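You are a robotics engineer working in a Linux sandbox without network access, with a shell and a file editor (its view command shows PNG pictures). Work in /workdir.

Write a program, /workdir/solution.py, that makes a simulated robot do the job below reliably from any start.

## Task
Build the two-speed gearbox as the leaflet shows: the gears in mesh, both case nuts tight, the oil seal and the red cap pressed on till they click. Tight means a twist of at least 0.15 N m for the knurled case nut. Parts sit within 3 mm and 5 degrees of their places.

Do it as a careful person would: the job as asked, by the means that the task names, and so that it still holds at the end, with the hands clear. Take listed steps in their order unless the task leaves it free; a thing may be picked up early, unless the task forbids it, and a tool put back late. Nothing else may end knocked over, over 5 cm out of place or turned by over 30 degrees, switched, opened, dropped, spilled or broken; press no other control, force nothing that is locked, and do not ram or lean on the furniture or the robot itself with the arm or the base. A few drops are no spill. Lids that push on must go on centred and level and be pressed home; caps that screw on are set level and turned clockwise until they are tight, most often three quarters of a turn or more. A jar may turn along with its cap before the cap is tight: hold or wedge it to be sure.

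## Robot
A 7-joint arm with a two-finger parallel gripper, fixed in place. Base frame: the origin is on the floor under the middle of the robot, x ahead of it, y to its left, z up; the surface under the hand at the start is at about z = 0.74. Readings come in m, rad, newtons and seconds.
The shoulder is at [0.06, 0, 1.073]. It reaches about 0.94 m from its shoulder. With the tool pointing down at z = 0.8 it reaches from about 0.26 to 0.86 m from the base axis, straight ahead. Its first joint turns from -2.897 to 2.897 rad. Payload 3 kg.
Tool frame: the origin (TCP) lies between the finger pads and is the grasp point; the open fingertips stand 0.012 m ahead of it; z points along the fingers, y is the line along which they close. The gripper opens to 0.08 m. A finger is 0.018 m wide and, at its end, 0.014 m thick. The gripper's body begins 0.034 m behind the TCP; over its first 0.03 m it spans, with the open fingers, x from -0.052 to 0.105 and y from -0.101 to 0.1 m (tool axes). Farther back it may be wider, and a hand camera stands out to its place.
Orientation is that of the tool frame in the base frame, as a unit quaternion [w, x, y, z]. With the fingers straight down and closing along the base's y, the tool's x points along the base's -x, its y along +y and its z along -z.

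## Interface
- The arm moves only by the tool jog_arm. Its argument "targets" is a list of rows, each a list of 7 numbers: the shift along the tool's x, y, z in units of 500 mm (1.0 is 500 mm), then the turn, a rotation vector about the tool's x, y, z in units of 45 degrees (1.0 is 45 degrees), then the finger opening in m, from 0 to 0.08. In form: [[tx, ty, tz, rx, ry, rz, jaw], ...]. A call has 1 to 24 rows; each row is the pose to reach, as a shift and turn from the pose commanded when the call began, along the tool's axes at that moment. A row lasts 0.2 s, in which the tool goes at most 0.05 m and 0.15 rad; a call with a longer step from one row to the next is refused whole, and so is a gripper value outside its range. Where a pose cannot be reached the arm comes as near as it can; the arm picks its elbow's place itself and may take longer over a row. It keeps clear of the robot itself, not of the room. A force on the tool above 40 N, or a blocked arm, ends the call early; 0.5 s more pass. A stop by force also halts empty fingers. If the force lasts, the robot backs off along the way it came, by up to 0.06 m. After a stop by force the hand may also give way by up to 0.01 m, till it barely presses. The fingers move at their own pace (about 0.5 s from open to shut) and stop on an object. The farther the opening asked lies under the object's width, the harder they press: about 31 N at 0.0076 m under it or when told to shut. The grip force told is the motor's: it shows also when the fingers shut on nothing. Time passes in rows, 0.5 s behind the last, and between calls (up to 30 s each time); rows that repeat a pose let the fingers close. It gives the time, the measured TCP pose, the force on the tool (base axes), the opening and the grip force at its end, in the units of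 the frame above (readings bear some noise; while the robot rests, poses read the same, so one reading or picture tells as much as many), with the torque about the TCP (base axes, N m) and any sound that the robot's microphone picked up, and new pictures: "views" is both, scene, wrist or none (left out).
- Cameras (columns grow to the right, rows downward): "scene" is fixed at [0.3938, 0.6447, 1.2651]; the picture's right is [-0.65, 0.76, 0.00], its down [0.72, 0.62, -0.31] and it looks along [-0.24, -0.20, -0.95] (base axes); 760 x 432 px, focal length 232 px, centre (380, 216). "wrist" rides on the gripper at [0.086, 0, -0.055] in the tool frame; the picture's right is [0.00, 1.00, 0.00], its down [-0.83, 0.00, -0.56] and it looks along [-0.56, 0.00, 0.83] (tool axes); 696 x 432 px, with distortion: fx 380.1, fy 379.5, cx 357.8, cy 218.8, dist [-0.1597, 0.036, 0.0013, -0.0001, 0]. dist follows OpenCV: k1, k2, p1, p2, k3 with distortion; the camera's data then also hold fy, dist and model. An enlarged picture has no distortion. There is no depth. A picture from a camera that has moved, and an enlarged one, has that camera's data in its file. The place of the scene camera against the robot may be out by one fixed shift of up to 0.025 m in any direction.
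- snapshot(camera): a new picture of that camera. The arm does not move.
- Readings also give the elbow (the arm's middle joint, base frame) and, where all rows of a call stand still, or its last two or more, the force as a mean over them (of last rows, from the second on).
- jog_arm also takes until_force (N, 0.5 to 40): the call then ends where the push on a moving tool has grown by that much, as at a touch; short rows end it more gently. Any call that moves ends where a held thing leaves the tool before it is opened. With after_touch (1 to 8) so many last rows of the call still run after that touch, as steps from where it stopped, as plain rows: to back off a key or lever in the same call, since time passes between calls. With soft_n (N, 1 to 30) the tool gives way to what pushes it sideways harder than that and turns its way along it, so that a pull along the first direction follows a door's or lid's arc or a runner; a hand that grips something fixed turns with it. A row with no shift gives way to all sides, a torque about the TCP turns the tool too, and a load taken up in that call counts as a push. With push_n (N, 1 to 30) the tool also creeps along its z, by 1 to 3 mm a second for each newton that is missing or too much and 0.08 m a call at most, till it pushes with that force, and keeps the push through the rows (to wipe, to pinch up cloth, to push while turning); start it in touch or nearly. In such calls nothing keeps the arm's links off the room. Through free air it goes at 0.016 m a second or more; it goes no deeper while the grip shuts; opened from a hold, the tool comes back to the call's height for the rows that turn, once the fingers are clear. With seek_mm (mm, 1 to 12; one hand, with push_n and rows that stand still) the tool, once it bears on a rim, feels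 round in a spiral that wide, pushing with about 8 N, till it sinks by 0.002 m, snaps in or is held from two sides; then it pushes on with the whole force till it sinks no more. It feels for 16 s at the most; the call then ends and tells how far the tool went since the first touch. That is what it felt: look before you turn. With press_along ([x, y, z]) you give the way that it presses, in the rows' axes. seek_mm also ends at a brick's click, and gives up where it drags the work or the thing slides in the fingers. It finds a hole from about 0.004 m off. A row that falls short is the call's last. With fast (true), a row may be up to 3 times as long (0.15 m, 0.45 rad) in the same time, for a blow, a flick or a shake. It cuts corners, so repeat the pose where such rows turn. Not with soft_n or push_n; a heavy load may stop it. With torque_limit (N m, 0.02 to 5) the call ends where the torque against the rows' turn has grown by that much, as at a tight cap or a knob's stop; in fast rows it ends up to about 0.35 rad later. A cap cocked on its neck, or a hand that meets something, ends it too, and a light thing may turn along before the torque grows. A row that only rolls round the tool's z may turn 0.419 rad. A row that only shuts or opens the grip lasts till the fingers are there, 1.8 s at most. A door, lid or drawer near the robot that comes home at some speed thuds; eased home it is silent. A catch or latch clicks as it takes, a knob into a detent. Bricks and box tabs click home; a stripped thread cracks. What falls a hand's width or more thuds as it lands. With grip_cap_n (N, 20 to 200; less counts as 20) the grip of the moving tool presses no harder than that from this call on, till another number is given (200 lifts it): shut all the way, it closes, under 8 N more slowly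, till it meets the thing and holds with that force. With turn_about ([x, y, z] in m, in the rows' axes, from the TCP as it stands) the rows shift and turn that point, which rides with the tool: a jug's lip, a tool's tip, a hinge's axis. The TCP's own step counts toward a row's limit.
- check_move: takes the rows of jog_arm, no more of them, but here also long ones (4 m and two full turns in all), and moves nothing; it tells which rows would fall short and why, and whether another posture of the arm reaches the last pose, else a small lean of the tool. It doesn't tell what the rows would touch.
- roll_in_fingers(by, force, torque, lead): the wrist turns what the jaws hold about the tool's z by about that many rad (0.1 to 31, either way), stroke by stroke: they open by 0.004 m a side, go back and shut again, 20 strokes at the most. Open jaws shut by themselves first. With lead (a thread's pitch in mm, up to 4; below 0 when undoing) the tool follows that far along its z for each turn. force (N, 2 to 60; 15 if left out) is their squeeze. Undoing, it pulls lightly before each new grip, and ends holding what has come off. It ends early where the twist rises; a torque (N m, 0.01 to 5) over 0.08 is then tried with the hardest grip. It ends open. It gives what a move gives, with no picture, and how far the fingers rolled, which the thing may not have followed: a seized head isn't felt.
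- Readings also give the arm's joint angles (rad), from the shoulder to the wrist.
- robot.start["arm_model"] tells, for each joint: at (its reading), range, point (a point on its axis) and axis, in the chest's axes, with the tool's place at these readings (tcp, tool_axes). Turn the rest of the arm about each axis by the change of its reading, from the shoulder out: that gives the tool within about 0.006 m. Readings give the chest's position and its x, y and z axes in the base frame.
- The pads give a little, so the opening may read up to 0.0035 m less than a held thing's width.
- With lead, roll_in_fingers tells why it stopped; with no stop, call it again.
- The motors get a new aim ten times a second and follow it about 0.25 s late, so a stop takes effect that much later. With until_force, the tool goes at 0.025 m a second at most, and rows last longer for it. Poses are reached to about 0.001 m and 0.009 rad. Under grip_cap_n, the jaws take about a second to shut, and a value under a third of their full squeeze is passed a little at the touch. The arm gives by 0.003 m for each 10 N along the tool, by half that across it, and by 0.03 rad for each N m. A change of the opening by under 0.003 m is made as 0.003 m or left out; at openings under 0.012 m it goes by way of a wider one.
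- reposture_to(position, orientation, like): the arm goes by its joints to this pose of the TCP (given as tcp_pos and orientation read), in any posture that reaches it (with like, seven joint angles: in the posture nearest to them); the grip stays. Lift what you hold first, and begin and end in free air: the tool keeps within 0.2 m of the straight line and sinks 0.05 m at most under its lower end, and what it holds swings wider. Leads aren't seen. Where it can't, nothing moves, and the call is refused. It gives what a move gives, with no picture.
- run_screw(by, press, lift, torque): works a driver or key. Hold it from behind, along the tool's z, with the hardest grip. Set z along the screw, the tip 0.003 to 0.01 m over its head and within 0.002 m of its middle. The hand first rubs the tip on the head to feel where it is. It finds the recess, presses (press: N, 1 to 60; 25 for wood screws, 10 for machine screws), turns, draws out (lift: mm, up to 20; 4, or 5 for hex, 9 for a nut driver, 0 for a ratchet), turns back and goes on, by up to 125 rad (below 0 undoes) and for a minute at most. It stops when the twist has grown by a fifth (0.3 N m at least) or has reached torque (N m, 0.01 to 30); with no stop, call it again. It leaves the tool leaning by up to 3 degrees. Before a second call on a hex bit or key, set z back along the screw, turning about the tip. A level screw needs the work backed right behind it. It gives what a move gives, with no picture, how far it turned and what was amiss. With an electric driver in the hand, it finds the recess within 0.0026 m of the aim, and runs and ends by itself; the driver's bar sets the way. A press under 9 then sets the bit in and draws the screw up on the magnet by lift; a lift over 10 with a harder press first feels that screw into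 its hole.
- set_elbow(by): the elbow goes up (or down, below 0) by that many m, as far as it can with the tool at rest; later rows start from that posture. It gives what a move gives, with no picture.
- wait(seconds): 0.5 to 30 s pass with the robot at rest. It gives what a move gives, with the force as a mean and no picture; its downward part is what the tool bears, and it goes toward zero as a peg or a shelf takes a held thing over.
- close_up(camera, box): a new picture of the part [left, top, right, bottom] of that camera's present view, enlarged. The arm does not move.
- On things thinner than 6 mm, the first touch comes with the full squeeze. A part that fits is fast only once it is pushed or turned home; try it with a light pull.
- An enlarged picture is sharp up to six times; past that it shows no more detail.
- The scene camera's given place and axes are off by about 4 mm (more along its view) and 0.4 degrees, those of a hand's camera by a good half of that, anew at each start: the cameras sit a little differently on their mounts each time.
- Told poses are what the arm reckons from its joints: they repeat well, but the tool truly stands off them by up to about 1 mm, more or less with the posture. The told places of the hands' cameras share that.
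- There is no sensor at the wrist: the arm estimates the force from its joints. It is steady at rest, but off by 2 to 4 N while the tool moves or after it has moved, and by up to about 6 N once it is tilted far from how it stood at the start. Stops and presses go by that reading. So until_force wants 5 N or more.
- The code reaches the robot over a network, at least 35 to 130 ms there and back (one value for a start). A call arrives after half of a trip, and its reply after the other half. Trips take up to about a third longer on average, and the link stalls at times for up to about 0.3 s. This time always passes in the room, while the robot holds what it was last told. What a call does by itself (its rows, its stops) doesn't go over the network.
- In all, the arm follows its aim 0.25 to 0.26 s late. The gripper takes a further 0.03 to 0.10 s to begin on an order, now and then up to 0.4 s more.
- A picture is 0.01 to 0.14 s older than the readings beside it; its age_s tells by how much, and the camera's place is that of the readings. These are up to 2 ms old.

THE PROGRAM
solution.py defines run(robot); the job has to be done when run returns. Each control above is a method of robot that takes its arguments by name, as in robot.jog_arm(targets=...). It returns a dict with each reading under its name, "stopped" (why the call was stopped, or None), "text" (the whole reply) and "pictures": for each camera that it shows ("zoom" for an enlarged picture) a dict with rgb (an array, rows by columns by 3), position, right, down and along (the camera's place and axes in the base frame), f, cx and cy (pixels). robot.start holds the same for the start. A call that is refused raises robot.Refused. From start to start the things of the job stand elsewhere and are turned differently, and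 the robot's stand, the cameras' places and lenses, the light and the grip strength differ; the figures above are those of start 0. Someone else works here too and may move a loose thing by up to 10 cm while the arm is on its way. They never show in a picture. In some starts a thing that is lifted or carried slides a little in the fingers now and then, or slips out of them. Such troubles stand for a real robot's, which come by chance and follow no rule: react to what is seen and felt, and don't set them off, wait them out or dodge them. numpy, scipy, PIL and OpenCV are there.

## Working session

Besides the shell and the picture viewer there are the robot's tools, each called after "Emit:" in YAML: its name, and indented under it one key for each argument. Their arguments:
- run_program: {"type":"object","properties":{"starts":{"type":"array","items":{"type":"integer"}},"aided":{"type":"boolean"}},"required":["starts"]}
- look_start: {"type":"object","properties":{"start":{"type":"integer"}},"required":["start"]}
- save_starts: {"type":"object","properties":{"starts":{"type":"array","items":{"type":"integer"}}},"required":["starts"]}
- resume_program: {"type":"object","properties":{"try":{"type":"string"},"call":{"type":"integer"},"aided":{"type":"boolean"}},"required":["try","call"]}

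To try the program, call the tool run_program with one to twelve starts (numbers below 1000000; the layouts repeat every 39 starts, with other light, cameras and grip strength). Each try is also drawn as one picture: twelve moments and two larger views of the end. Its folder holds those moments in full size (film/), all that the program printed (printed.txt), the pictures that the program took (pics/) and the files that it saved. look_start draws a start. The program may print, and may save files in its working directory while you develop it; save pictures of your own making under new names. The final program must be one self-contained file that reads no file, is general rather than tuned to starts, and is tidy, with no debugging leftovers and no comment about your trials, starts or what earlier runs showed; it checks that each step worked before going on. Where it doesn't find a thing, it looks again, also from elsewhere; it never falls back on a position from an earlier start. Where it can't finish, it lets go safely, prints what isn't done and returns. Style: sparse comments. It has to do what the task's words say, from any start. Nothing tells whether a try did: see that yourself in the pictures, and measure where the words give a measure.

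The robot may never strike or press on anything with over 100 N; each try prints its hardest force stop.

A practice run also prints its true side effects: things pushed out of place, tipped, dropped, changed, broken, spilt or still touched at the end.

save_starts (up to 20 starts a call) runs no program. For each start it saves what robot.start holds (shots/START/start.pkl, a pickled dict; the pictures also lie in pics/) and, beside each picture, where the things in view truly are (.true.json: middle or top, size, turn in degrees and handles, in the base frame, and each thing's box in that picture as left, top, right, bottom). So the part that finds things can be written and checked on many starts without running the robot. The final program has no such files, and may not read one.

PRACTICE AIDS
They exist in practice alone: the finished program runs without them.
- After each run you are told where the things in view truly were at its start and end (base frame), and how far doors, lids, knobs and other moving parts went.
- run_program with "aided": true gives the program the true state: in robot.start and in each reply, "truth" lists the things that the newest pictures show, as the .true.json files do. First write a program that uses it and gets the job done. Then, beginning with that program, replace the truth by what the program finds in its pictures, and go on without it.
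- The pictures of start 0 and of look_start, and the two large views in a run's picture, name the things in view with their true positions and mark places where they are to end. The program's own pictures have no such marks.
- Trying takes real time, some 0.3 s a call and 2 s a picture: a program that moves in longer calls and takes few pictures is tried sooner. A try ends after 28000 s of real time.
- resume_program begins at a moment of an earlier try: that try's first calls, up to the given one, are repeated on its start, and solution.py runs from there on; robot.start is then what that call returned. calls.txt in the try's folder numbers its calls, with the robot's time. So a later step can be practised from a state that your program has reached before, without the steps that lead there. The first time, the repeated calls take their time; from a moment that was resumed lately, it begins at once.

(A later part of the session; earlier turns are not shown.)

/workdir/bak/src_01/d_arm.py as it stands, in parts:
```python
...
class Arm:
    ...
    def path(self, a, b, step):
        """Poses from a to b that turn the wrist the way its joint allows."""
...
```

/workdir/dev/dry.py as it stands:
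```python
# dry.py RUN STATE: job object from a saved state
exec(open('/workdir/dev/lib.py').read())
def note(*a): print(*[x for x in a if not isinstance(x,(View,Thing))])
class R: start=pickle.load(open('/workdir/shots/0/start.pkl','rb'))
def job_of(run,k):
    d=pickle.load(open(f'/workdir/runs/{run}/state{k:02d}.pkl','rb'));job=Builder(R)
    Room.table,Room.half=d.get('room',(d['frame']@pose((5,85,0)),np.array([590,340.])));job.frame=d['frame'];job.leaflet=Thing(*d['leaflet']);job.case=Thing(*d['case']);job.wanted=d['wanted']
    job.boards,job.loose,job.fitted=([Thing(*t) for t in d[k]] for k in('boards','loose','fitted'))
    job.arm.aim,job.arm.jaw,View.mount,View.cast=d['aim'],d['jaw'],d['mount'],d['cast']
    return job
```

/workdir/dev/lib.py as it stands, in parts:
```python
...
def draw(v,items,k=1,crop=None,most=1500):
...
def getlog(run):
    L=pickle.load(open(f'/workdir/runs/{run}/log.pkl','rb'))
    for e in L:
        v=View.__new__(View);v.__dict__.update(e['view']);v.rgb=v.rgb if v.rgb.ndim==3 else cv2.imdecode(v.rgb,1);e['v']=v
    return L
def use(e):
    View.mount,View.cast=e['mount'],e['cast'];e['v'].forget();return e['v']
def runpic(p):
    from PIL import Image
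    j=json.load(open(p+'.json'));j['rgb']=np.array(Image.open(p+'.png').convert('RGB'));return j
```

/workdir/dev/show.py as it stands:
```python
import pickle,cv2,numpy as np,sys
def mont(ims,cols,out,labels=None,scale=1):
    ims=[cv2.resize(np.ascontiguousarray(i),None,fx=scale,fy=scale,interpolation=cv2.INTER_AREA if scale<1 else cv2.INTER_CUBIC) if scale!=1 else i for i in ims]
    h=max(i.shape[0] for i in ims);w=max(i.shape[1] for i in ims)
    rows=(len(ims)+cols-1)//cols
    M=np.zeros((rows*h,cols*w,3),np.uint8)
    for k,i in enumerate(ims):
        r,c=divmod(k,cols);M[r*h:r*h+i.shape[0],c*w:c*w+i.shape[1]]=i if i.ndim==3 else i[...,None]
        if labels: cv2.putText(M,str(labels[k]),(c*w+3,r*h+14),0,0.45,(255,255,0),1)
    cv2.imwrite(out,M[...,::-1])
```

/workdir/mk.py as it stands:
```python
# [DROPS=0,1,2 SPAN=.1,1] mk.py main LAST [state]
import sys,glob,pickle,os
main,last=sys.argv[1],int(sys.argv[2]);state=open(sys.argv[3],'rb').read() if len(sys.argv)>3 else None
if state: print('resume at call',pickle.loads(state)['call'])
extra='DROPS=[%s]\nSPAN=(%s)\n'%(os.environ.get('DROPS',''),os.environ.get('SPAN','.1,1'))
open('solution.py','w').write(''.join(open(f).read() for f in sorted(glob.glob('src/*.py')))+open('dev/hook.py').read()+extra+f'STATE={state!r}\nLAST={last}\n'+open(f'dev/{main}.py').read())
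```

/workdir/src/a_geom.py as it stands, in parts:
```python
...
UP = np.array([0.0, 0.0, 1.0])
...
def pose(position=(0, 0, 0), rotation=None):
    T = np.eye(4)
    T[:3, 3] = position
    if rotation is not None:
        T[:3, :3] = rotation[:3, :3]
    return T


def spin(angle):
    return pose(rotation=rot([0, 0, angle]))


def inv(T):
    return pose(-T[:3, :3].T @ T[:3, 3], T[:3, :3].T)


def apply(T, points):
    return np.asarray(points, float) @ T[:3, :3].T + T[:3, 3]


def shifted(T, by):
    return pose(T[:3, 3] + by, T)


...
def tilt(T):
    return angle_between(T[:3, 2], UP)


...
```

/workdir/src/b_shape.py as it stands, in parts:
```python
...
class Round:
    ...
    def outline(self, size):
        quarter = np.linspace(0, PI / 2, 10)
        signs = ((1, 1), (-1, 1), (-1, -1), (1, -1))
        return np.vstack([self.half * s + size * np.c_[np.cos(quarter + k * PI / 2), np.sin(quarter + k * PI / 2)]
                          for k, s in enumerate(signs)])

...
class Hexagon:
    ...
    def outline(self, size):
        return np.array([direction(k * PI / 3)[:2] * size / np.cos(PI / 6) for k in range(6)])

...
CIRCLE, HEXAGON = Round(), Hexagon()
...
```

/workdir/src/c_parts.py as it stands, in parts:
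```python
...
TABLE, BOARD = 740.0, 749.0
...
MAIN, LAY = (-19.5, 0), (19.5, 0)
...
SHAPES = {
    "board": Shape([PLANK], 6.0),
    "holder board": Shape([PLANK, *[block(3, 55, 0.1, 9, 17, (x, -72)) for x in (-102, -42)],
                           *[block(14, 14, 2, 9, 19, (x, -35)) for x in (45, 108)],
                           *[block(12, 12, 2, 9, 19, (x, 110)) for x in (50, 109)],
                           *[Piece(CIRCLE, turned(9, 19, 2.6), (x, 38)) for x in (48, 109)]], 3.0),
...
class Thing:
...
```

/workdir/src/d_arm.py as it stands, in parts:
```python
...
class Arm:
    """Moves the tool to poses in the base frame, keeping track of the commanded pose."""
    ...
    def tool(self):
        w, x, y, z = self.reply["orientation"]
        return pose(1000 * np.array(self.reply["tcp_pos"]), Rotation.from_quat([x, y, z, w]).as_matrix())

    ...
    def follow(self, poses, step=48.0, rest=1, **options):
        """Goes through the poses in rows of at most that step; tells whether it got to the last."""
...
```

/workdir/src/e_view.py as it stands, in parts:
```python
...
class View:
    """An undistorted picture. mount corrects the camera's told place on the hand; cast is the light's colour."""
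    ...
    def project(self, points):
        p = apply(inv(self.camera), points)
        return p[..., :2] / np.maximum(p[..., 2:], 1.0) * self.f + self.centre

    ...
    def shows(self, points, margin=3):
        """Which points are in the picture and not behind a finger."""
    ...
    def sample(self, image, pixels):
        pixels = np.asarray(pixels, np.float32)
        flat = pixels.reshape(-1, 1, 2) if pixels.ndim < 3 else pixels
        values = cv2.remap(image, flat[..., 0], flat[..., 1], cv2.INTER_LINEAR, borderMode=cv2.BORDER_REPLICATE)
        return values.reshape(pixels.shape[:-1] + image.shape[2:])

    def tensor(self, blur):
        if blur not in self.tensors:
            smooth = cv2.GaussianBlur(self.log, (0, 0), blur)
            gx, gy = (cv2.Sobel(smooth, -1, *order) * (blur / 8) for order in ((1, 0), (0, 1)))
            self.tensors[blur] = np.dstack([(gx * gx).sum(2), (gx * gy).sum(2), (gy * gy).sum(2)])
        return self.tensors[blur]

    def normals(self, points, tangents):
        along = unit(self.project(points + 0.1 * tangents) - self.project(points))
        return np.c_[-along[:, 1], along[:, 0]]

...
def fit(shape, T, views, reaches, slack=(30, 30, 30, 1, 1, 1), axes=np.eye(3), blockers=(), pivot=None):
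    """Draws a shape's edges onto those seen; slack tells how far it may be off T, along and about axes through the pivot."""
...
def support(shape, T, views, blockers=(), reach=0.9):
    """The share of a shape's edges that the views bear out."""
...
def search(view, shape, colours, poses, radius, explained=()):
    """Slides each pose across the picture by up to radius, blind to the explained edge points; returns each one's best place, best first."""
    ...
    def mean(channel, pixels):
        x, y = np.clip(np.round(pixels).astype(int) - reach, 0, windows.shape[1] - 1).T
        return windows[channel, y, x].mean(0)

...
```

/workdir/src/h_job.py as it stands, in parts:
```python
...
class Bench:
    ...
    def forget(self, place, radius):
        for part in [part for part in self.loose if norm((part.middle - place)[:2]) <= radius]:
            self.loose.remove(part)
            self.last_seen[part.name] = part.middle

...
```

Emit:
run_program:
  starts: [117,120,122,123,127,130]

```text
start 117: the program ran to its end; ended at 1132 s after 661 calls; force stops 0; side effects: none; picture: runs/048_start117/film.png
truly, at the start (base frame, m): gearbox case middle [0.149, 0.58, 0.787], turned -2.0 degrees; ball bearing middle [-0.022, 0.628, 0.754], turned 104.0 degrees; ball bearing middle [-0.124, 0.578, 0.754], turned -18.0 degrees; long main shaft middle [-0.067, 0.53, 0.791], turned 0.0 degrees; short lay shaft middle [0.029, 0.45, 0.777], turned -53.0 degrees; large gear middle [0.348, 0.425, 0.753], turned 56.0 degrees; small pinion middle [0.494, 0.41, 0.753], turned -97.0 degrees; black selector ring middle [0.559, 0.418, 0.755], turned 88.0 degrees; bronze spacer middle [0.559, 0.616, 0.755], turned -35.0 degrees; large brass gear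 middle [0.329, 0.554, 0.753], turned -17.0 degrees; small brass gear middle [0.411, 0.688, 0.753], turned 107.0 degrees; thrust washer middle [0.492, 0.531, 0.758], turned -2.0 degrees; brass dowel middle [0.035, 0.699, 0.76], turned -111.0 degrees; brass dowel middle [-0.06, 0.724, 0.751], turned -90.0 degrees; green case gasket middle [-0.184, 0.493, 0.758], turned 0.0 degrees; gearbox cover middle [-0.238, 0.644, 0.773], turned -77.0 degrees
truly, at the end (base frame, m): gearbox case middle [0.147, 0.579, 0.787], turned 0.0 degrees; green case gasket middle [0.148, 0.579, 0.785], turned 0.0 degrees; gearbox cover middle [0.147, 0.579, 0.809], turned 0.0 degrees; chain sprocket middle [0.128, 0.579, 0.84], turned -11.0 degrees; knurled case nut middle [0.089, 0.579, 0.828], turned -68.0 degrees; knurled case nut middle [0.205, 0.579, 0.828], turned -28.0 degrees; red shaft cap middle [0.128, 0.579, 0.851], turned -17.0 degrees; gearbox shaft board middle [-0.112, 0.565, 0.75], turned 0.0 degrees; gear board middle [0.423, 0.539, 0.748], turned -2.0 degrees; gearbox leaflet middle [0.161, 0.879, 0.873], turned -1.0 degrees
The gearbox is built.

start 120: the program ran to its end; ended at 1162 s after 659 calls; force stops 0; side effects: none; picture: runs/048_start120/film.png
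truly, at the start (base frame, m): gearbox case middle [0.169, 0.594, 0.787], turned 0.0 degrees; ball bearing middle [0.022, 0.456, 0.753], turned 135.0 degrees; ball bearing middle [-0.056, 0.557, 0.754], turned 117.0 degrees; long main shaft middle [-0.086, 0.47, 0.791], turned -10.0 degrees; short lay shaft middle [0.011, 0.567, 0.777], turned 70.0 degrees; large gear middle [0.357, 0.395, 0.753], turned -23.0 degrees; small pinion middle [0.468, 0.376, 0.753], turned 33.0 degrees; black selector ring middle [0.573, 0.519, 0.755], turned 26.0 degrees; bronze spacer middle [0.489, 0.494, 0.755], turned 132.0 degrees; large brass gear middle [0.52, 0.586, 0.753], turned -127.0 degrees; small brass gear middle [0.527, 0.437, 0.753], turned 27.0 degrees; thrust washer middle [0.527, 0.523, 0.758], turned 4.0 degrees; green case gasket middle [-0.208, 0.454, 0.758], turned -10.0 degrees; gearbox cover middle [-0.229, 0.606, 0.773], turned -135.0 degrees; chain sprocket middle [0.339, 0.601, 0.753], turned 16.0 degrees; knurled case nut middle [0.014, 0.388, 0.75], turned 71.0 degrees
truly, at the end (base frame, m): gearbox case middle [0.17, 0.593, 0.787], turned -1.0 degrees; green case gasket middle [0.17, 0.593, 0.785], turned -1.0 degrees; gearbox cover middle [0.17, 0.593, 0.809], turned -1.0 degrees; chain sprocket middle [0.15, 0.593, 0.84], turned 30.0 degrees; knurled case nut middle [0.112, 0.594, 0.828], turned 38.0 degrees; knurled case nut middle [0.228, 0.592, 0.828], turned -103.0 degrees; red shaft cap middle [0.15, 0.593, 0.851], turned -76.0 degrees; gearbox shaft board middle [-0.124, 0.512, 0.75], turned -10.0 degrees; gearbox leaflet middle [0.204, 0.818, 0.873], turned -2.0 degrees; gear board middle [0.457, 0.524, 0.748], turned 4.0 degrees
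The gearbox is built.

start 122: the program ran to its end; ended at 1233 s after 732 calls; force stops 0; side effects: none; picture: runs/048_start122/film.png
truly, at the start (base frame, m): gearbox case middle [0.569, 0.405, 0.787], turned -42.0 degrees; ball bearing middle [0.469, 0.61, 0.754], turned -35.0 degrees; ball bearing middle [0.427, 0.477, 0.754], turned 37.0 degrees; long main shaft middle [0.318, 0.496, 0.791], turned -37.0 degrees; short lay shaft middle [0.411, 0.432, 0.768], turned -27.0 degrees; large gear middle [0.595, 0.165, 0.753], turned -151.0 degrees; small pinion middle [0.875, 0.253, 0.753], turned -139.0 degrees; black selector ring middle [0.755, 0.054, 0.755], turned 27.0 degrees; bronze spacer middle [0.595, 0.249, 0.755], turned 134.0 degrees; large brass gear middle [0.877, 0.156, 0.753], turned -155.0 degrees; small brass gear middle [0.677, 0.28, 0.753], turned -16.0 degrees; thrust washer middle [0.781, 0.149, 0.758], turned -43.0 degrees; green case gasket middle [0.203, 0.537, 0.758], turned -37.0 degrees; gearbox cover middle [0.216, 0.706, 0.771], turned 172.0 degrees; chain sprocket middle [0.769, 0.32, 0.753], turned 46.0 degrees; knurled case nut middle [0.374, 0.602, 0.755], turned -116.0 degrees
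truly, at the end (base frame, m): gearbox case middle [0.569, 0.403, 0.787], turned -42.0 degrees; green case gasket middle [0.569, 0.403, 0.785], turned -42.0 degrees; gearbox cover middle [0.569, 0.403, 0.809], turned -41.0 degrees; chain sprocket middle [0.554, 0.416, 0.84], turned 64.0 degrees; knurled case nut middle [0.612, 0.365, 0.828], turned -175.0 degrees; knurled case nut middle [0.525, 0.442, 0.828], turned 63.0 degrees; red shaft cap middle [0.554, 0.416, 0.851], turned 51.0 degrees; gearbox shaft board middle [0.304, 0.551, 0.75], turned -37.0 degrees; gear board middle [0.732, 0.2, 0.748], turned -43.0 degrees
Trouble with the pinion: the fingers missed the pinion
The gearbox is built.

start 123: the program ran to its end; ended at 1387 s after 816 calls; force stops 9, the hardest at 62 N; side effects: none; picture: runs/048_start123/film.png
truly, at the start (base frame, m): gearbox case middle [0.566, -0.165, 0.787], turned -89.0 degrees; ball bearing middle [0.567, -0.016, 0.754], turned -72.0 degrees; ball bearing middle [0.471, -0.019, 0.752], turned -7.0 degrees; long main shaft middle [0.471, 0.091, 0.791], turned -91.0 degrees; short lay shaft middle [0.665, 0.112, 0.768], turned -113.0 degrees; large gear middle [0.444, -0.284, 0.753], turned 89.0 degrees; small pinion middle [0.513, -0.283, 0.753], turned 83.0 degrees; black selector ring middle [0.389, -0.559, 0.755], turned -173.0 degrees; bronze spacer middle [0.465, -0.478, 0.755], turned -11.0 degrees; large brass gear middle [0.655, -0.463, 0.753], turned -87.0 degrees; small brass gear middle [0.607, -0.312, 0.753], turned 115.0 degrees; thrust washer middle [0.508, -0.486, 0.758], turned -90.0 degrees; brass dowel middle [0.455, 0.121, 0.76], turned -26.0 degrees; brass dowel middle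 [0.391, 0.094, 0.76], turned 142.0 degrees; green case gasket middle [0.436, 0.208, 0.758], turned -91.0 degrees; gearbox cover middle [0.582, 0.257, 0.773], turned 16.0 degrees
truly, at the end (base frame, m): gearbox case middle [0.566, -0.166, 0.787], turned -89.0 degrees; long main shaft middle [0.566, -0.146, 0.811], turned -119.0 degrees; green case gasket middle [0.566, -0.166, 0.785], turned -89.0 degrees; gearbox cover middle [0.566, -0.166, 0.809], turned -89.0 degrees; chain sprocket middle [0.511, -0.561, 0.753], turned -115.0 degrees; knurled case nut middle [0.565, -0.108, 0.828], turned 85.0 degrees; knurled case nut middle [0.566, -0.224, 0.828], turned -17.0 degrees; green oil seal middle [0.566, -0.146, 0.832], turned -37.0 degrees; red shaft cap middle [0.617, -0.536, 0.755], turned -5.0 degrees; gearbox shaft board middle [0.507, 0.135, 0.75], turned -91.0 degrees; gearbox leaflet middle [0.825, -0.215, 0.873], turned -90.0 degrees; gear board middle [0.513, -0.416, 0.748], turned -90.0 degrees
Trouble with the bearing: stopped in row 5: the held thing left the tool
Trouble with the bearing: stopped in row 1: the held thing left the tool
Trouble with the main shaft: stopped in row 7: the held thing left the tool
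Trouble with the spacer: stopped in row 9: the held thing left the tool
Trouble with the large brass gear: stopped in row 8: the held thing left the tool
Trouble with the seal: stopped in row 13: the held thing left the tool
Stopped: the seal is not fitted. Not fitted: seal, sprocket, cap.

start 127: the program ran to its end; ended at 1464 s after 803 calls; force stops 0; side effects: none; picture: runs/048_start127/film.png
truly, at the start (base frame, m): gearbox case middle [0.521, 0.224, 0.787], turned -136.0 degrees; ball bearing middle [0.517, 0.453, 0.751], turned 57.0 degrees; ball bearing middle [0.343, 0.277, 0.754], turned -125.0 degrees; long main shaft middle [0.317, 0.401, 0.791], turned -43.0 degrees; short lay shaft middle [0.365, 0.319, 0.777], turned -53.0 degrees; large gear middle [0.588, 0.073, 0.753], turned -87.0 degrees; small pinion middle [0.886, 0.1, 0.753], turned 133.0 degrees; black selector ring middle [0.852, 0.158, 0.755], turned -13.0 degrees; bronze spacer middle [0.808, 0.21, 0.755], turned 25.0 degrees; large brass gear middle [0.805, -0.059, 0.753], turned 10.0 degrees; small brass gear middle [0.669, 0.043, 0.753], turned -68.0 degrees; thrust washer middle [0.781, 0.019, 0.758], turned -47.0 degrees; brass dowel middle [0.38, 0.258, 0.751], turned 29.0 degrees; green case gasket middle [0.206, 0.454, 0.758], turned -43.0 degrees; gearbox cover middle [0.371, 0.599, 0.773], turned -170.0 degrees; chain sprocket middle [0.695, 0.177, 0.753], turned -107.0 degrees
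truly, at the end (base frame, m): gearbox case middle [0.521, 0.224, 0.787], turned -136.0 degrees; green case gasket middle [0.521, 0.224, 0.785], turned -136.0 degrees; gearbox cover middle [0.522, 0.224, 0.809], turned -136.0 degrees; chain sprocket middle [0.535, 0.238, 0.84], turned -91.0 degrees; knurled case nut middle [0.563, 0.264, 0.828], turned 115.0 degrees; knurled case nut middle [0.479, 0.184, 0.828], turned 122.0 degrees; red shaft cap middle [0.535, 0.238, 0.851], turned -167.0 degrees; gear board middle [0.737, 0.074, 0.748], turned -47.0 degrees; gearbox shaft board middle [0.307, 0.457, 0.75], turned -43.0 degrees; gearbox leaflet middle [0.77, 0.455, 0.873], turned -40.0 degrees
Trouble with the main shaft: stopped in row 4: the held thing left the tool
Trouble with the main shaft: the fingers met something over the main shaft
Trouble with the main shaft: the fingers met something over the main shaft
Trouble with the spacer: the fingers met something over the spacer
Trouble with the spacer: stopped in row 4: the held thing left the tool
Trouble with the small brass gear: the fingers missed the small brass gear
Trouble with the small brass gear: stopped in row 10: the held thing left the tool
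Trouble with the small brass gear: stopped in row 7: the held thing left the tool
Trouble with the cover: stopped in row 4: the held thing left the tool
Trouble with the cap: stopped in row 7: the held thing left the tool
The gearbox is built.

start 130: the program ran to its end; ended at 1140 s after 671 calls; force stops 0; side effects: none; picture: runs/048_start130/film.png
truly, at the start (base frame, m): gearbox case middle [0.542, 0.328, 0.787], turned -35.0 degrees; ball bearing middle [0.408, 0.448, 0.754], turned -132.0 degrees; ball bearing middle [0.273, 0.302, 0.754], turned -7.0 degrees; long main shaft middle [0.294, 0.422, 0.791], turned -50.0 degrees; short lay shaft middle [0.118, 0.461, 0.777], turned -141.0 degrees; large gear middle [0.556, 0.136, 0.753], turned -42.0 degrees; small pinion middle [0.837, 0.169, 0.753], turned -102.0 degrees; black selector ring middle [0.854, 0.072, 0.755], turned 152.0 degrees; bronze spacer middle [0.676, 0.017, 0.755], turned 175.0 degrees; large brass gear middle [0.612, -0.02, 0.751], turned -73.0 degrees; small brass gear middle [0.623, 0.09, 0.753], turned 31.0 degrees; thrust washer middle [0.761, 0.044, 0.758], turned -48.0 degrees; green case gasket middle [0.191, 0.488, 0.758], turned -50.0 degrees; gearbox cover middle [0.332, 0.601, 0.773], turned -55.0 degrees; chain sprocket middle [0.765, 0.246, 0.753], turned 114.0 degrees; green oil seal middle [0.652, 0.145, 0.753], turned -114.0 degrees
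truly, at the end (base frame, m): gearbox case middle [0.542, 0.328, 0.787], turned -35.0 degrees; green case gasket middle [0.542, 0.328, 0.785], turned -35.0 degrees; gearbox cover middle [0.542, 0.328, 0.809], turned -35.0 degrees; chain sprocket middle [0.526, 0.339, 0.84], turned 101.0 degrees; knurled case nut middle [0.589, 0.295, 0.828], turned 51.0 degrees; knurled case nut middle [0.495, 0.361, 0.828], turned 75.0 degrees; red shaft cap middle [0.526, 0.339, 0.851], turned 2.0 degrees; gearbox shaft board middle [0.292, 0.479, 0.75], turned -50.0 degrees; gearbox leaflet middle [0.752, 0.483, 0.873], turned -45.0 degrees; gear board middle [0.718, 0.099, 0.748], turned -48.0 degrees
The gearbox is built.
```

```bash
cd /workdir; ls runs/048_start123 runs/048_start123/pics | head -30; ls runs/048_start123/pics | tail -50 | tr '\n' ' '; awk 'NR>650' runs/048_start123/calls.txt | awk '{printf "%s:%s:%s ",$1,$2,substr($4,1,1)}'; cat runs/048_start123/pics/$(ls runs/048_start123/pics | grep json | tail -1) | head -c 600
```

```text
runs/048_start123:
calls.txt
film
film.png
pics
printed.txt
solution.py

runs/048_start123/pics:
000_scene.json
000_scene.png
000_wrist.json
000_wrist.png
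002_zoom.json
002_zoom.png
005_zoom.json
005_zoom.png
008_zoom.json
008_zoom.png
010_zoom.json
010_zoom.png
013_zoom.json
013_zoom.png
015_zoom.json
015_zoom.png
018_zoom.json
018_zoom.png
020_zoom.json
020_zoom.png
023_zoom.json
757_zoom.json 757_zoom.png 759_zoom.json 759_zoom.png 762_zoom.json 762_zoom.png 769_zoom.json 769_zoom.png 777_zoom.json 777_zoom.png 784_zoom.json 784_zoom.png 785_zoom.json 785_zoom.png 792_zoom.json 792_zoom.png 793_zoom.json 793_zoom.png 804_zoom.json 804_zoom.png 805_zoom.json 805_zoom.png 814_zoom.json 814_zoom.png 815_zoom.json 815_zoom.png 824_zoom.json 824_zoom.png 825_zoom.json 825_zoom.png 834_zoom.json 834_zoom.png 835_zoom.json 835_zoom.png 842_zoom.json 842_zoom.png 843_zoom.json 843_zoom.png 851_zoom.json 851_zoom.png 852_zoom.json 852_zoom.png 859_zoom.json 859_zoom.png 860_zoom.json 860_zoom.png 867_zoom.json 867_zoom.png 868_zoom.json 868_zoom.png 651:1120.7:j 652:1122.6:j 653:1122.7:c 654:1122.8:c 655:1127.1:j 656:1129.6:j 657:1131.8:j 658:1133.3:j 659:1136.3:j 660:1137.8:j 661:1140.6:j 662:1142.2:j 663:1144.9:j 664:1146.0:j 665:1148.5:j 666:1149.5:j 667:1151.9:j 668:1153.0:j 669:1155.5:j 670:1156.6:j 671:1157.5:j 672:1158.9:j 673:1159.8:j 674:1161.7:j 675:1161.8:c 676:1161.9:c 677:1167.4:j 678:1167.5:c 679:1169.3:j 680:1171.3:j 681:1172.2:j 682:1173.6:j 683:1176.7:j 684:1177.6:j 685:1178.6:j 686:1179.9:j 687:1181.4:j 688:1182.3:j 689:1184.5:j 690:1184.5:c 691:1184.8:c 692:1190.4:j 693:1193.2:j 694:1193.2:c 695:1193.4:c 696:1198.3:j 697:1198.4:c 698:1198.5:c 699:1201.2:j 700:1201.2:c 701:1204.0:j 702:1204.1:c 703:1226.0:j 704:1226.8:j 705:1226.8:c 706:1244.0:j 707:1246.0:j 708:1248.0:j 709:1248.9:j 710:1250.3:j 711:1254.8:j 712:1254.9:c 713:1256.0:j 714:1257.3:j 715:1259.1:j 716:1260.0:j 717:1261.6:j 718:1262.9:j 719:1264.4:j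 720:1264.4:c 721:1266.2:j 722:1268.1:j 723:1269.1:j 724:1270.4:j 725:1274.0:j 726:1274.1:c 727:1274.2:c 728:1275.5:j 729:1276.4:j 730:1280.6:j 731:1281.5:j 732:1283.1:j 733:1285.4:j 734:1285.5:c 735:1285.6:c 736:1287.8:j 737:1289.8:j 738:1291.3:j 739:1292.5:j 740:1293.7:j 741:1294.8:j 742:1295.9:j 743:1297.3:j 744:1298.2:j 745:1300.1:j 746:1300.2:c 747:1300.3:c 748:1302.6:j 749:1304.5:j 750:1305.9:j 751:1307.0:j 752:1308.2:j 753:1309.5:j 754:1310.4:j 755:1312.4:j 756:1312.4:c 757:1312.6:c 758:1314.8:j 759:1316.8:j 760:1318.1:j 761:1319.2:j 762:1320.1:j 763:1321.4:j 764:1322.4:j 765:1324.3:j 766:1324.4:c 767:1324.5:c 768:1326.8:j 769:1328.7:j 770:1330.1:j 771:1331.2:j 772:1332.5:j 773:1333.5:j 774:1335.4:j 775:1335.5:c 776:1335.6:c 777:1337.9:j 778:1339.8:j 779:1340.8:j 780:1342.1:j 781:1343.0:j 782:1345.0:j 783:1345.0:c 784:1345.2:c 785:1347.5:j 786:1349.4:j 787:1350.8:j 788:1351.7:j 789:1353.0:j 790:1353.9:j 791:1355.9:j 792:1355.9:c 793:1356.1:c 794:1358.3:j 795:1360.3:j 796:1361.7:j 797:1363.1:j 798:1364.0:j 799:1366.0:j 800:1366.0:c 801:1366.2:c 802:1368.5:j 803:1370.4:j 804:1371.8:j 805:1373.2:j 806:1374.1:j 807:1376.0:j 808:1376.1:c 809:1376.2:c 810:1378.5:j 811:1380.4:j 812:1381.8:j 813:1383.1:j 814:1384.0:j 815:1385.0:j 816:1387.0:j {"position": [0.4885, -0.2226, 0.9881], "right": [-0.7079, 0.7063, -0.0058], "down": [0.5805, 0.5865, 0.565], "along": [0.4024, 0.3966, -0.8251], "f": 1834.9, "cx": 359.2, "cy": 184.4, "age_s": 0.026}
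```

```bash
cd /workdir && python3 - <<'E'
import cv2,numpy as np
ims=[]
for n in (777,785,793,805,815,868):
    im=cv2.imread(f'runs/048_start123/pics/{n}_zoom.png');im=cv2.resize(im,(464,288));cv2.putText(im,str(n),(5,20),0,.6,(0,255,255),1);ims.append(im)
cv2.imwrite('v/m1.png',np.vstack([np.hstack(ims[:3]),np.hstack(ims[3:])]))
E
for r in 037_start7 037_start11 037_start14 037_start15 037_start28 038_start26 038_start12; do echo $r; grep -a "press seal\|fitted#[0-9]* seal\|lower seal\|heard" runs/$r/lines.txt | tail -n +1 | awk '/lower seal/{p=1} p' | head -7 | cut -c1-130; done 2>/dev/null | head -50
```

```text
037_start7
717 lower seal 91.26 91.82 [ 0.4 -0.6  0. ] 2.70 -1.20 -1.10 20.40
722 fitted#126 seal 0.79 -19.58 -0.47 89.38 | 0.5 -0.0 -75.9
725 press seal 4.00 -1.08 -1.40 -2.60 5.30
726   [jog_arm] heard: snap | None
726 press seal 8.00 -2.28 -3.00 -2.10 14.30
731 fitted#128 seal 0.80 -19.68 -0.10 87.95 | 0.7 -0.1 -75.9
800   [jog_arm] heard: snap | None
037_start11
545 lower seal 92.69 92.71 [ 0.1 -0.8  0. ] 0.40 0.70 -0.10 20.60
550 fitted#106 seal 0.78 -19.41 -0.41 89.23 | 0.5 0.1 92.7
553 press seal 4.00 -0.69 -1.00 -0.10 4.80
554 press seal 8.00 -0.89 -4.90 -3.10 13.60
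555   [jog_arm] heard: snap | None
555 press seal 12.00 -1.09 -7.10 -5.10 20.10
560 fitted#108 seal 0.78 -19.40 -0.02 87.70 | 0.6 0.1 89.8
037_start14
587 lower seal 92.69 92.41 [-0.7 -0.2  0. ] 2.20 0.90 -0.20 20.50
592 fitted#110 seal 0.77 -19.88 -0.19 91.04 | 1.5 2.8 -76.3
595 press seal 4.00 -2.15 -1.10 -0.70 4.00
596 press seal 8.00 -2.35 -4.30 -2.80 11.50
597   [jog_arm] heard: snap | None
597 press seal 12.00 -3.25 -7.10 -3.40 16.40
602 fitted#112 seal 0.77 -19.64 -0.36 88.16 | 0.5 -0.1 -75.0
037_start15
700 lower seal 92.69 92.45 [ 0.4 -0.4  0. ] 1.20 0.20 1.80 20.50
705 fitted#131 seal 0.82 -19.18 -0.33 89.08 | 0.5 0.1 29.8
708 press seal 4.00 -1.02 -1.20 2.90 9.30
709 press seal 8.00 -1.32 -1.30 3.50 16.80
710   [jog_arm] heard: snap | None
710 press seal 12.00 -2.22 -4.80 4.90 24.40
715 fitted#133 seal 0.81 -19.33 -0.02 87.79 | 0.7 0.3 30.2
037_start28
622 lower seal 92.69 103.33 [-0.3  0.1  0. ] 0.90 -0.40 1.50 20.70
623 lower seal 92.69 103.83 [-0.3  0.1  0. ] -0.30 -1.80 3.40 20.70
625 lower seal 92.69 103.53 [0.2 0.7 0. ] 0.20 -0.80 2.70 20.70
627 lower seal 92.69 93.13 [-0.9  0.6  0. ] 0.70 1.30 1.60 20.70
632 fitted#117 seal 0.79 -19.21 -0.12 89.22 | 0.2 0.0 30.9
635 press seal 4.00 -0.32 -2.40 0.20 10.20
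636 press seal 8.00 -0.52 -5.50 2.30 18.50
038_start26
1025 lower seal 92.69 92.22 [-0.4  0.1  0. ] -0.60 -1.10 0.70 20.80
1030 fitted#177 seal 0.80 -19.98 -0.18 91.32 | 0.6 3.4 -44.3
1033 press seal 4.00 -2.46 -0.50 -1.10 6.10
1034 press seal 8.00 -2.56 -4.00 -3.90 15.30
1035 press seal 12.00 -2.76 -4.90 -6.90 24.50
1036   [jog_arm] heard: snap | None
1036 press seal 16.00 -3.66 -7.00 -9.10 30.00
038_start12
895 lower seal 91.26 91.30 [-0.1  0.2  0. ] -0.20 -2.20 0.70 20.40
```

View /workdir/v/m1.png

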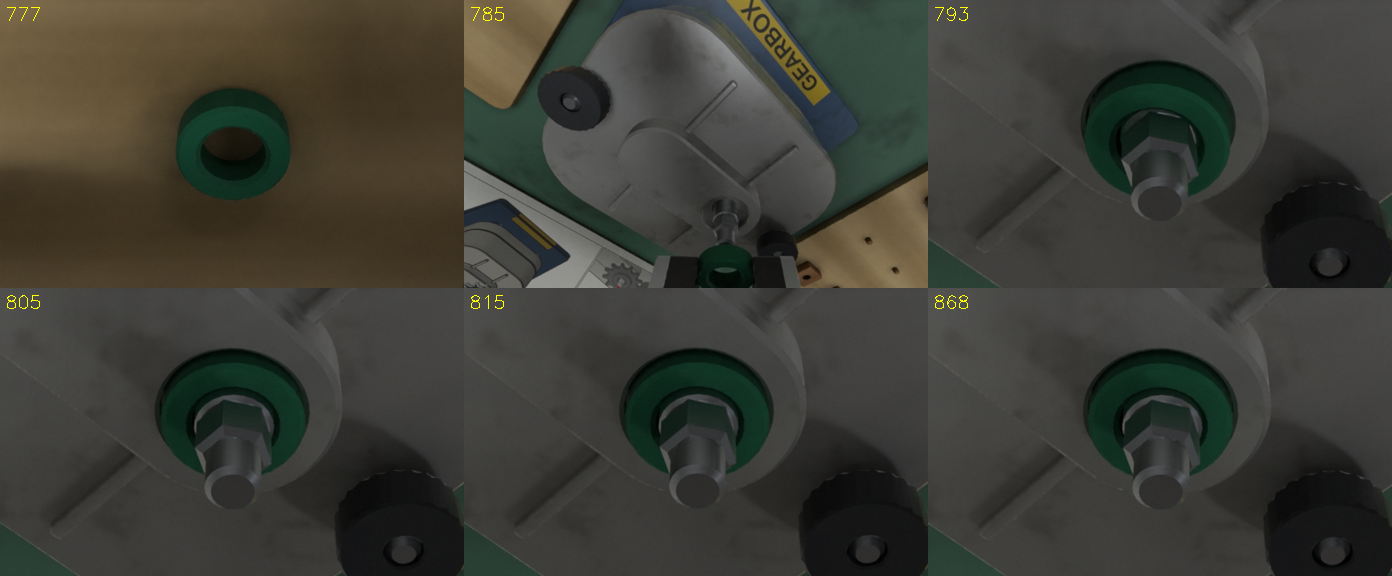

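```bash
cd /workdir && cat > dev/t_sealz.py <<'E'
exec(open('/workdir/dev/lib.py').read())
def z_of(run,ns,xy,yaw):
  for n in ns:
    v=View(runpic(f'/workdir/runs/{run}/pics/{n-1:03d}_zoom'));w=View(runpic(f'/workdir/runs/{run}/pics/{n:03d}_zoom'));sh=SHAPES['closed case']
    T=pose((*xy,TABLE),spin(np.radians(yaw)));T=search(v,sh,('grey','blue'),[T],12)[0]
    T=fit(sh,T,[v],(4,3,2,1.5,1,.8,.6),(9,9,9,.02,.02,.1));T=fit(sh,T,[v,w],(1,.8,.6),(9,9,9,.02,.02,.1),blockers=[Thing('seal',T@pose((*MAIN,88)))])
    bl=[Thing('closed case',T),Thing('main shaft',T@pose((*MAIN,31)))]
    best=max((fit(SHAPES['seal'],T@pose((*MAIN,z)),[w],(1.5,1,.7,.5),(.3,.3,2,.03,.03,.1),blockers=bl) for z in(87.5,89.5,91.5)),key=lambda U:support(SHAPES['seal'],U,[w],bl))
    print(run,n,round(support(sh,T,[v]),2),(inv(T)@best)[:3,3],np.degrees(tilt(inv(T)@best)).round(1))
z_of('048_start123',(793,805,815,868),(566,-166),-89)
E
python3 dev/t_sealz.py
```

```text
048_start123 793 0.57 [-19.78  -0.22  89.67] 3.5
048_start123 805 0.55 [-19.51  -0.01  87.5 ] 1.1
048_start123 815 0.55 [-19.49  -0.04  87.53] 0.6
048_start123 868 0.55 [-19.48   0.08  87.47] 0.5
```

```bash
cd /workdir && cat > dev/main3.py <<'E'
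def run(robot):
    arm=Arm(robot);arm.jaw=14.5;z=arm.tool[2,3];touch=shifted(arm.aim,-2*UP)
    print(z,robot.start['text'][:100])
    for depth in np.arange(4,30,4):
        ok=arm.follow([shifted(touch,-depth*UP)],2,pressing=True)
        print(depth,round(arm.tool[2,3]-z,2),arm.reply['ft_force'],arm.clicked,[l[:330] for l in arm.reply['text'].splitlines() if 'heard' in l or 'stopped' in l or 'sound' in l])
        if not ok: break
    arm.follow([shifted(touch,25*UP)],8);print(arm.reply['text'][:400],list(arm.reply))
E
python3 mk.py main3 0
```

```text
(no output)
```

Emit:
resume_program:
  try: "048_start123"
  call: 737

```text
start 123: the program ran to its end; ended at 1297 s after 6 calls; force stops 1, the hardest at 43 N; side effects: none; picture: runs/049_start123/film.png
truly, at the start (base frame, m): gearbox case middle [0.566, -0.165, 0.787], turned -89.0 degrees; ball bearing middle [0.567, -0.016, 0.754], turned -72.0 degrees; ball bearing middle [0.471, -0.019, 0.752], turned -7.0 degrees; long main shaft middle [0.471, 0.091, 0.791], turned -91.0 degrees; short lay shaft middle [0.665, 0.112, 0.768], turned -113.0 degrees; large gear middle [0.444, -0.284, 0.753], turned 89.0 degrees; small pinion middle [0.513, -0.283, 0.753], turned 83.0 degrees; black selector ring middle [0.389, -0.559, 0.755], turned -173.0 degrees; bronze spacer middle [0.465, -0.478, 0.755], turned -11.0 degrees; large brass gear middle [0.655, -0.463, 0.753], turned -87.0 degrees; small brass gear middle [0.607, -0.312, 0.753], turned 115.0 degrees; thrust washer middle [0.508, -0.486, 0.758], turned -90.0 degrees; brass dowel middle [0.455, 0.121, 0.76], turned -26.0 degrees; brass dowel middle [0.391, 0.094, 0.76], turned 142.0 degrees; green case gasket middle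 [0.436, 0.208, 0.758], turned -91.0 degrees; gearbox cover middle [0.582, 0.257, 0.773], turned 16.0 degrees
truly, at the end (base frame, m): gearbox case middle [0.566, -0.166, 0.787], turned -89.0 degrees; long main shaft middle [0.566, -0.146, 0.811], turned -119.0 degrees; green case gasket middle [0.566, -0.166, 0.785], turned -89.0 degrees; gearbox cover middle [0.566, -0.166, 0.809], turned -89.0 degrees; chain sprocket middle [0.511, -0.561, 0.753], turned -115.0 degrees; knurled case nut middle [0.565, -0.108, 0.828], turned 85.0 degrees; knurled case nut middle [0.566, -0.224, 0.828], turned -17.0 degrees; green oil seal middle [0.566, -0.146, 0.832], turned -37.0 degrees; red shaft cap middle [0.617, -0.536, 0.755], turned -5.0 degrees; gearbox leaflet middle [0.825, -0.215, 0.873], turned -90.0 degrees; gear board middle [0.513, -0.416, 0.748], turned -90.0 degrees; gearbox shaft board middle [0.507, 0.135, 0.75], turned -91.0 degrees
852.4000000000001 time_s: 1289.8
tcp_pos: [0.5654, -0.1474, 0.8524]
orientation: [0.0, -0.384, 0.924, 0.001]
ft_force:
4 -4.9 [-2.8, 0.7, 2.0] False []
8 -4.9 [-6.2, 1.8, 11.0] False []
12 -5.0 [-9.5, 2.8, 20.0] False []
16 -5.0 [-13.0, 3.8, 29.1] False []
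20 -5.0 [-5.2, 0.6, 6.9] False ['stopped in row 3: the force on the tool passed its limit at 43 N (the readings are from after the stop); the commanded pose is now the measured one']
time_s: 1297.2
tcp_pos: [0.5648, -0.1476, 0.8749]
orientation: [0.002, -0.384, 0.924, 0.0]
ft_force: [0.1, 0.5, -2.3]
wrist_torque: [0.05, -0.16, 0.23]
grip_width: 0.0144
gripper_force: 0.1
joint angles: [-0.37, 0.253, 0.084, 2.313, -0.033, 0.574, -1.049]
elbow: [0.2101, -0.0512, 1.3579]
joints allow a turn about the tool's z of: [3.84, -3.316]
chest position: [-0.0001, -0.0002, 1.073]
chest axes: ['stopped', 'text', 'time_s', 'tcp_pos', 'orientation', 'ft_force', 'wrist_torque', 'grip_width', 'gripper_force', 'joint angles', 'elbow', "joints allow a turn about the tool's z of", 'chest position', 'chest axes', 'stops so far', 'pictures']
```

```bash
cd /workdir && ls runs/048_start123/pics | grep png | awk -F_ '$1>715 && $1<795' | tr '\n' ' '; python3 - <<'E'
import cv2,numpy as np,glob,os
fs=[f for f in sorted(glob.glob('runs/048_start123/pics/*_zoom.png')) if 728<int(os.path.basename(f)[:3])<786]
ims=[]
for f in fs:
    im=cv2.imread(f);im=np.clip(im*1.5,0,255).astype(np.uint8);im=cv2.resize(im,(348,216));cv2.putText(im,os.path.basename(f)[:3],(5,20),0,.6,(0,255,255),1);ims.append(im)
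ims=ims[-16:]
while len(ims)%4: ims.append(ims[0]*0)
cv2.imwrite('v/m1.png',np.vstack([np.hstack(ims[k:k+4]) for k in range(0,len(ims),4)]))
E
```

```text
731_zoom.png 732_zoom.png 734_zoom.png 746_zoom.png 747_zoom.png 750_zoom.png 751_zoom.png 753_zoom.png 754_zoom.png 757_zoom.png 759_zoom.png 762_zoom.png 769_zoom.png 777_zoom.png 784_zoom.png 785_zoom.png 792_zoom.png 793_zoom.png 
```

View /workdir/v/m1.png

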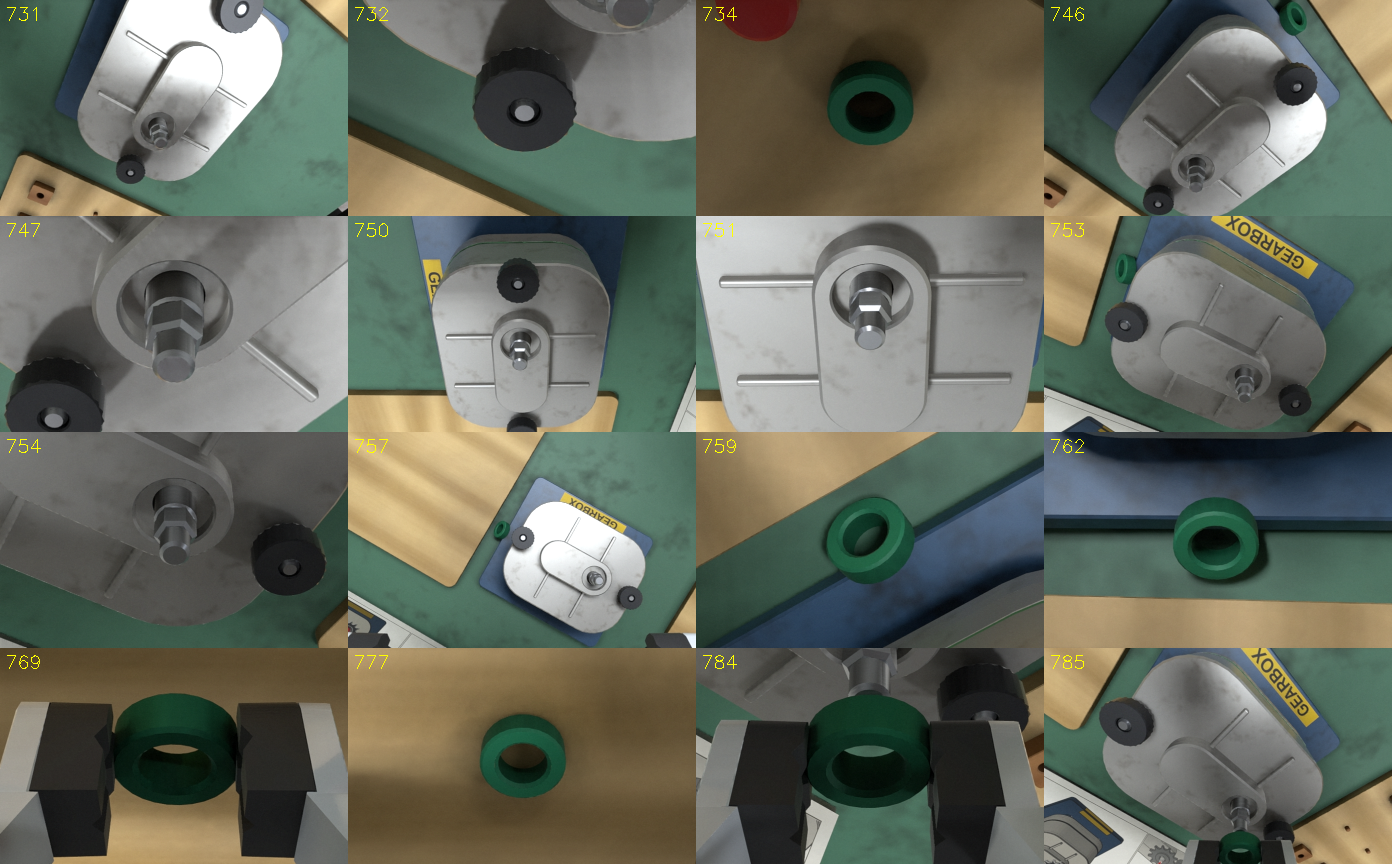

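```bash
cd /workdir && cat > dev/t_seal2.py <<'E'
exec(open('/workdir/dev/lib.py').read())
ims=[]
for n in (734,762,777,784):
    im=cv2.imread(f'/workdir/runs/048_start123/pics/{n}_zoom.png');c={734:(348,215),762:(342,212),777:(350,215),784:(345,200)}[n];r=140 if n==784 else 110
    im=cv2.resize(cv2.getRectSubPix(im,(2*r,2*r),c),(350,350),interpolation=cv2.INTER_CUBIC);ims.append(np.uint8(np.clip(im*(200/np.percentile(im[100:250,60:290,1],99)),0,255)))
cv2.imwrite('/workdir/v/m1.png',np.hstack(ims))
E
python3 dev/t_seal2.py; grep -a "inspect#[0-9]* \(seal\|spacer\|selector\|bearing\|washer\|pinion\|large\|small\|sprocket\).* tilt \([4-9][0-9]\)$" runs/03[3-8]*/lines.txt | awk -F: '{print $1,$2}' | awk '{k=$1" "$4; if(!(k in s)){s[k]=1; print $1,$3,$4,$NF}}' | sed 's/runs.//;s/.lines.txt//' | tr '\n' ';'
```

```text
036_start17 inspect#50 spacer 90;036_start7 inspect#36 spacer 90;037_start20 inspect#109 seal 55;038_start26 inspect#62 selector 90;038_start26 inspect#97 washer 40;038_start37 inspect#59 spacer 55;038_start4 inspect#191 seal 66;
```

View /workdir/v/m1.png

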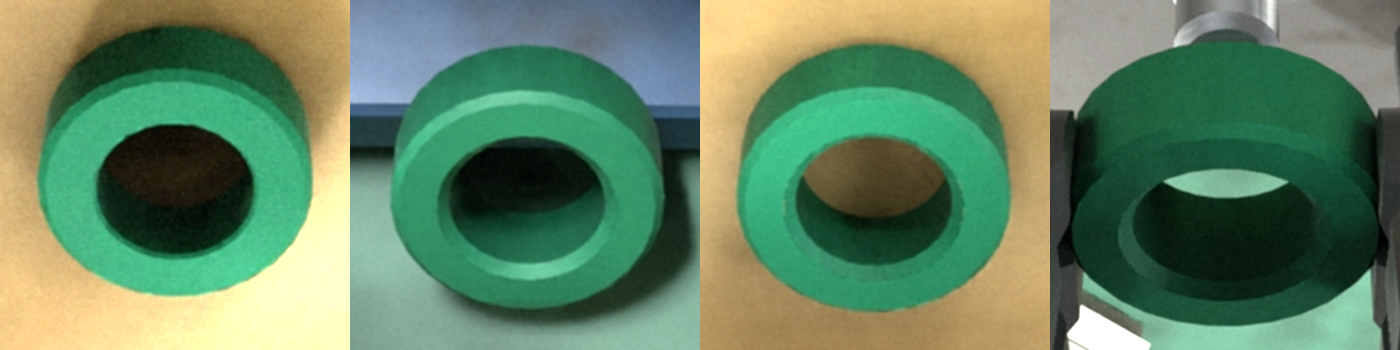

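```bash
cd /workdir && cat > dev/t_cham.py <<'E'
exec(open('/workdir/dev/dry.py').read())
import collections
BORE={'seal':(6.25,8,CIRCLE),'spacer':(7.8,12,CIRCLE),'selector ring':(6.75,12,HEXAGON),'bearing':(6.2,10,CIRCLE),'pinion':(6.75,9,HEXAGON),'small brass gear':(6.75,9,HEXAGON),'large gear':(7.8,9,CIRCLE),'large brass gear':(7.8,9,CIRCLE),'sprocket':(5.25,8,HEXAGON)}
cs=np.arange(0,2.01,.1)
def profile(v,name,T):
    r,h,sec=BORE[name];out=[]
    for c in cs:
        o=sec.outline(r+c);p,t=SHAPES[name].sample(np.c_[o,np.full(len(o),h)]);p,t=apply(T,p),t@T[:3,:3].T;k=v.shows(p);p,t=p[k],t[k]
        n=v.normals(p,t);J=v.sample(v.tensor(.9),v.project(p));a=J[:,0]*n[:,0]**2+2*J[:,1]*n[:,0]*n[:,1]+J[:,2]*n[:,1]**2
        out.append(np.mean(a/(a+.02**2)))
    return np.array(out)
res=collections.defaultdict(list);keep=[]
for run in sorted(glob.glob('/workdir/runs/03[3-8]_start*/log.pkl')):
    run=run.split('/')[-2]
    for i,e in enumerate(getlog(run)):
        if e['name'] in('seal','nut','cap') and e['what'] in('inspect','held'):
            w=dict(e);w.pop('v');w['view']=dict(e['view']);w['run']=run;w['i']=i;keep.append(w)
        if e['what']=='held' and e['name'] in BORE and e['pose'][2,2]>.8:
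            v=use(e);p=profile(v,e['name'],e['pose']);k=[j for j in range(1,20) if p[j]>=p[j-1] and p[j]>p[j+1] and p[j]>.45*p.max()]
            res[e['name']].append((round(float(cs[k[-1]]),1) if k else -1,run[:3]+run[8:],i));v.forget()
pickle.dump(keep,open('/workdir/v/sided.pkl','wb'))
for n,x in res.items():
    c=collections.Counter(a for a,*_ in x);m=c.most_common(1)[0][0];print(n,sorted(c.items()),[y for y in x if abs(y[0]-m)>.35][:6])
E
python3 dev/t_cham.py
```

```text
bearing [(0.9, 29), (1.0, 30), (1.5, 1), (1.7, 1), (1.8, 2)] [(1.8, '035t7', 2), (1.5, '035t9', 8), (1.8, '036t7', 6), (1.7, '037t7', 7)]
large gear [(0.8, 5), (0.9, 10), (1.0, 6)] []
pinion [(0.7, 1), (0.8, 11), (0.9, 14), (1.7, 1)] [(1.7, '038t12', 59)]
spacer [(0.4, 1), (0.7, 20), (0.8, 1), (1.1, 1), (1.3, 1), (1.6, 1), (1.7, 2), (1.8, 1)] [(1.3, '036t17', 52), (1.8, '037t15', 45), (1.7, '037t20', 38), (1.1, '038t37', 51), (1.6, '038t37', 61), (1.7, '038t37', 63)]
selector ring [(0.6, 1), (0.7, 2), (0.8, 13), (0.9, 3), (1.4, 1), (1.7, 1)] [(1.4, '037t15', 50), (1.7, '038t37', 70)]
small brass gear [(0.8, 3), (0.9, 16), (1.0, 2)] []
large brass gear [(0.5, 2), (0.7, 1), (0.8, 4), (0.9, 15), (1.0, 6)] [(0.5, '035t2', 58), (0.5, '036t2', 71)]
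seal [(0.2, 1), (0.3, 6), (0.4, 5), (1.5, 1), (1.9, 2)] [(1.9, '037t15', 128), (1.9, '038t26', 172), (1.5, '038t26', 174)]
sprocket [(0.5, 1), (0.6, 5), (0.7, 4), (0.8, 3), (1.7, 3)] [(1.7, '037t14', 116), (1.7, '037t15', 135), (1.7, '038t26', 183)]
```

```bash
cd /workdir && cat > dev/t_crops.py <<'E'
exec(open('/workdir/dev/dry.py').read())
ims=[]
for run,name in (('036_start17','spacer'),('036_start7','spacer'),('038_start37','spacer'),('038_start26','selector ring')):
    L=[(i,e) for i,e in enumerate(getlog(run)) if e['name']==name and e['what'] in('inspect','held') and float(e['text'][len(name):].split()[0])>.5];row=[]
    for i,e in L[:2]+L[2:][-4:]:
        v=use(e);im=draw(v,[],1,(Thing(name,e['pose']).middle,SHAPES[name].extent+1,230));im=np.uint8(np.clip(im*(230/np.percentile(im[60:170,60:170],97)),0,255)).copy();cv2.putText(im,'%s %d'%(run[4:],i),(3,14),0,.45,(255,255,0),1);row.append(im)
    ims.append(np.hstack(row+[row[0]*0]*(6-len(row))))
cv2.imwrite('/workdir/v/m1.png',np.vstack(ims)[...,::-1])
E
python3 dev/t_crops.py
```

```text
(no output)
```

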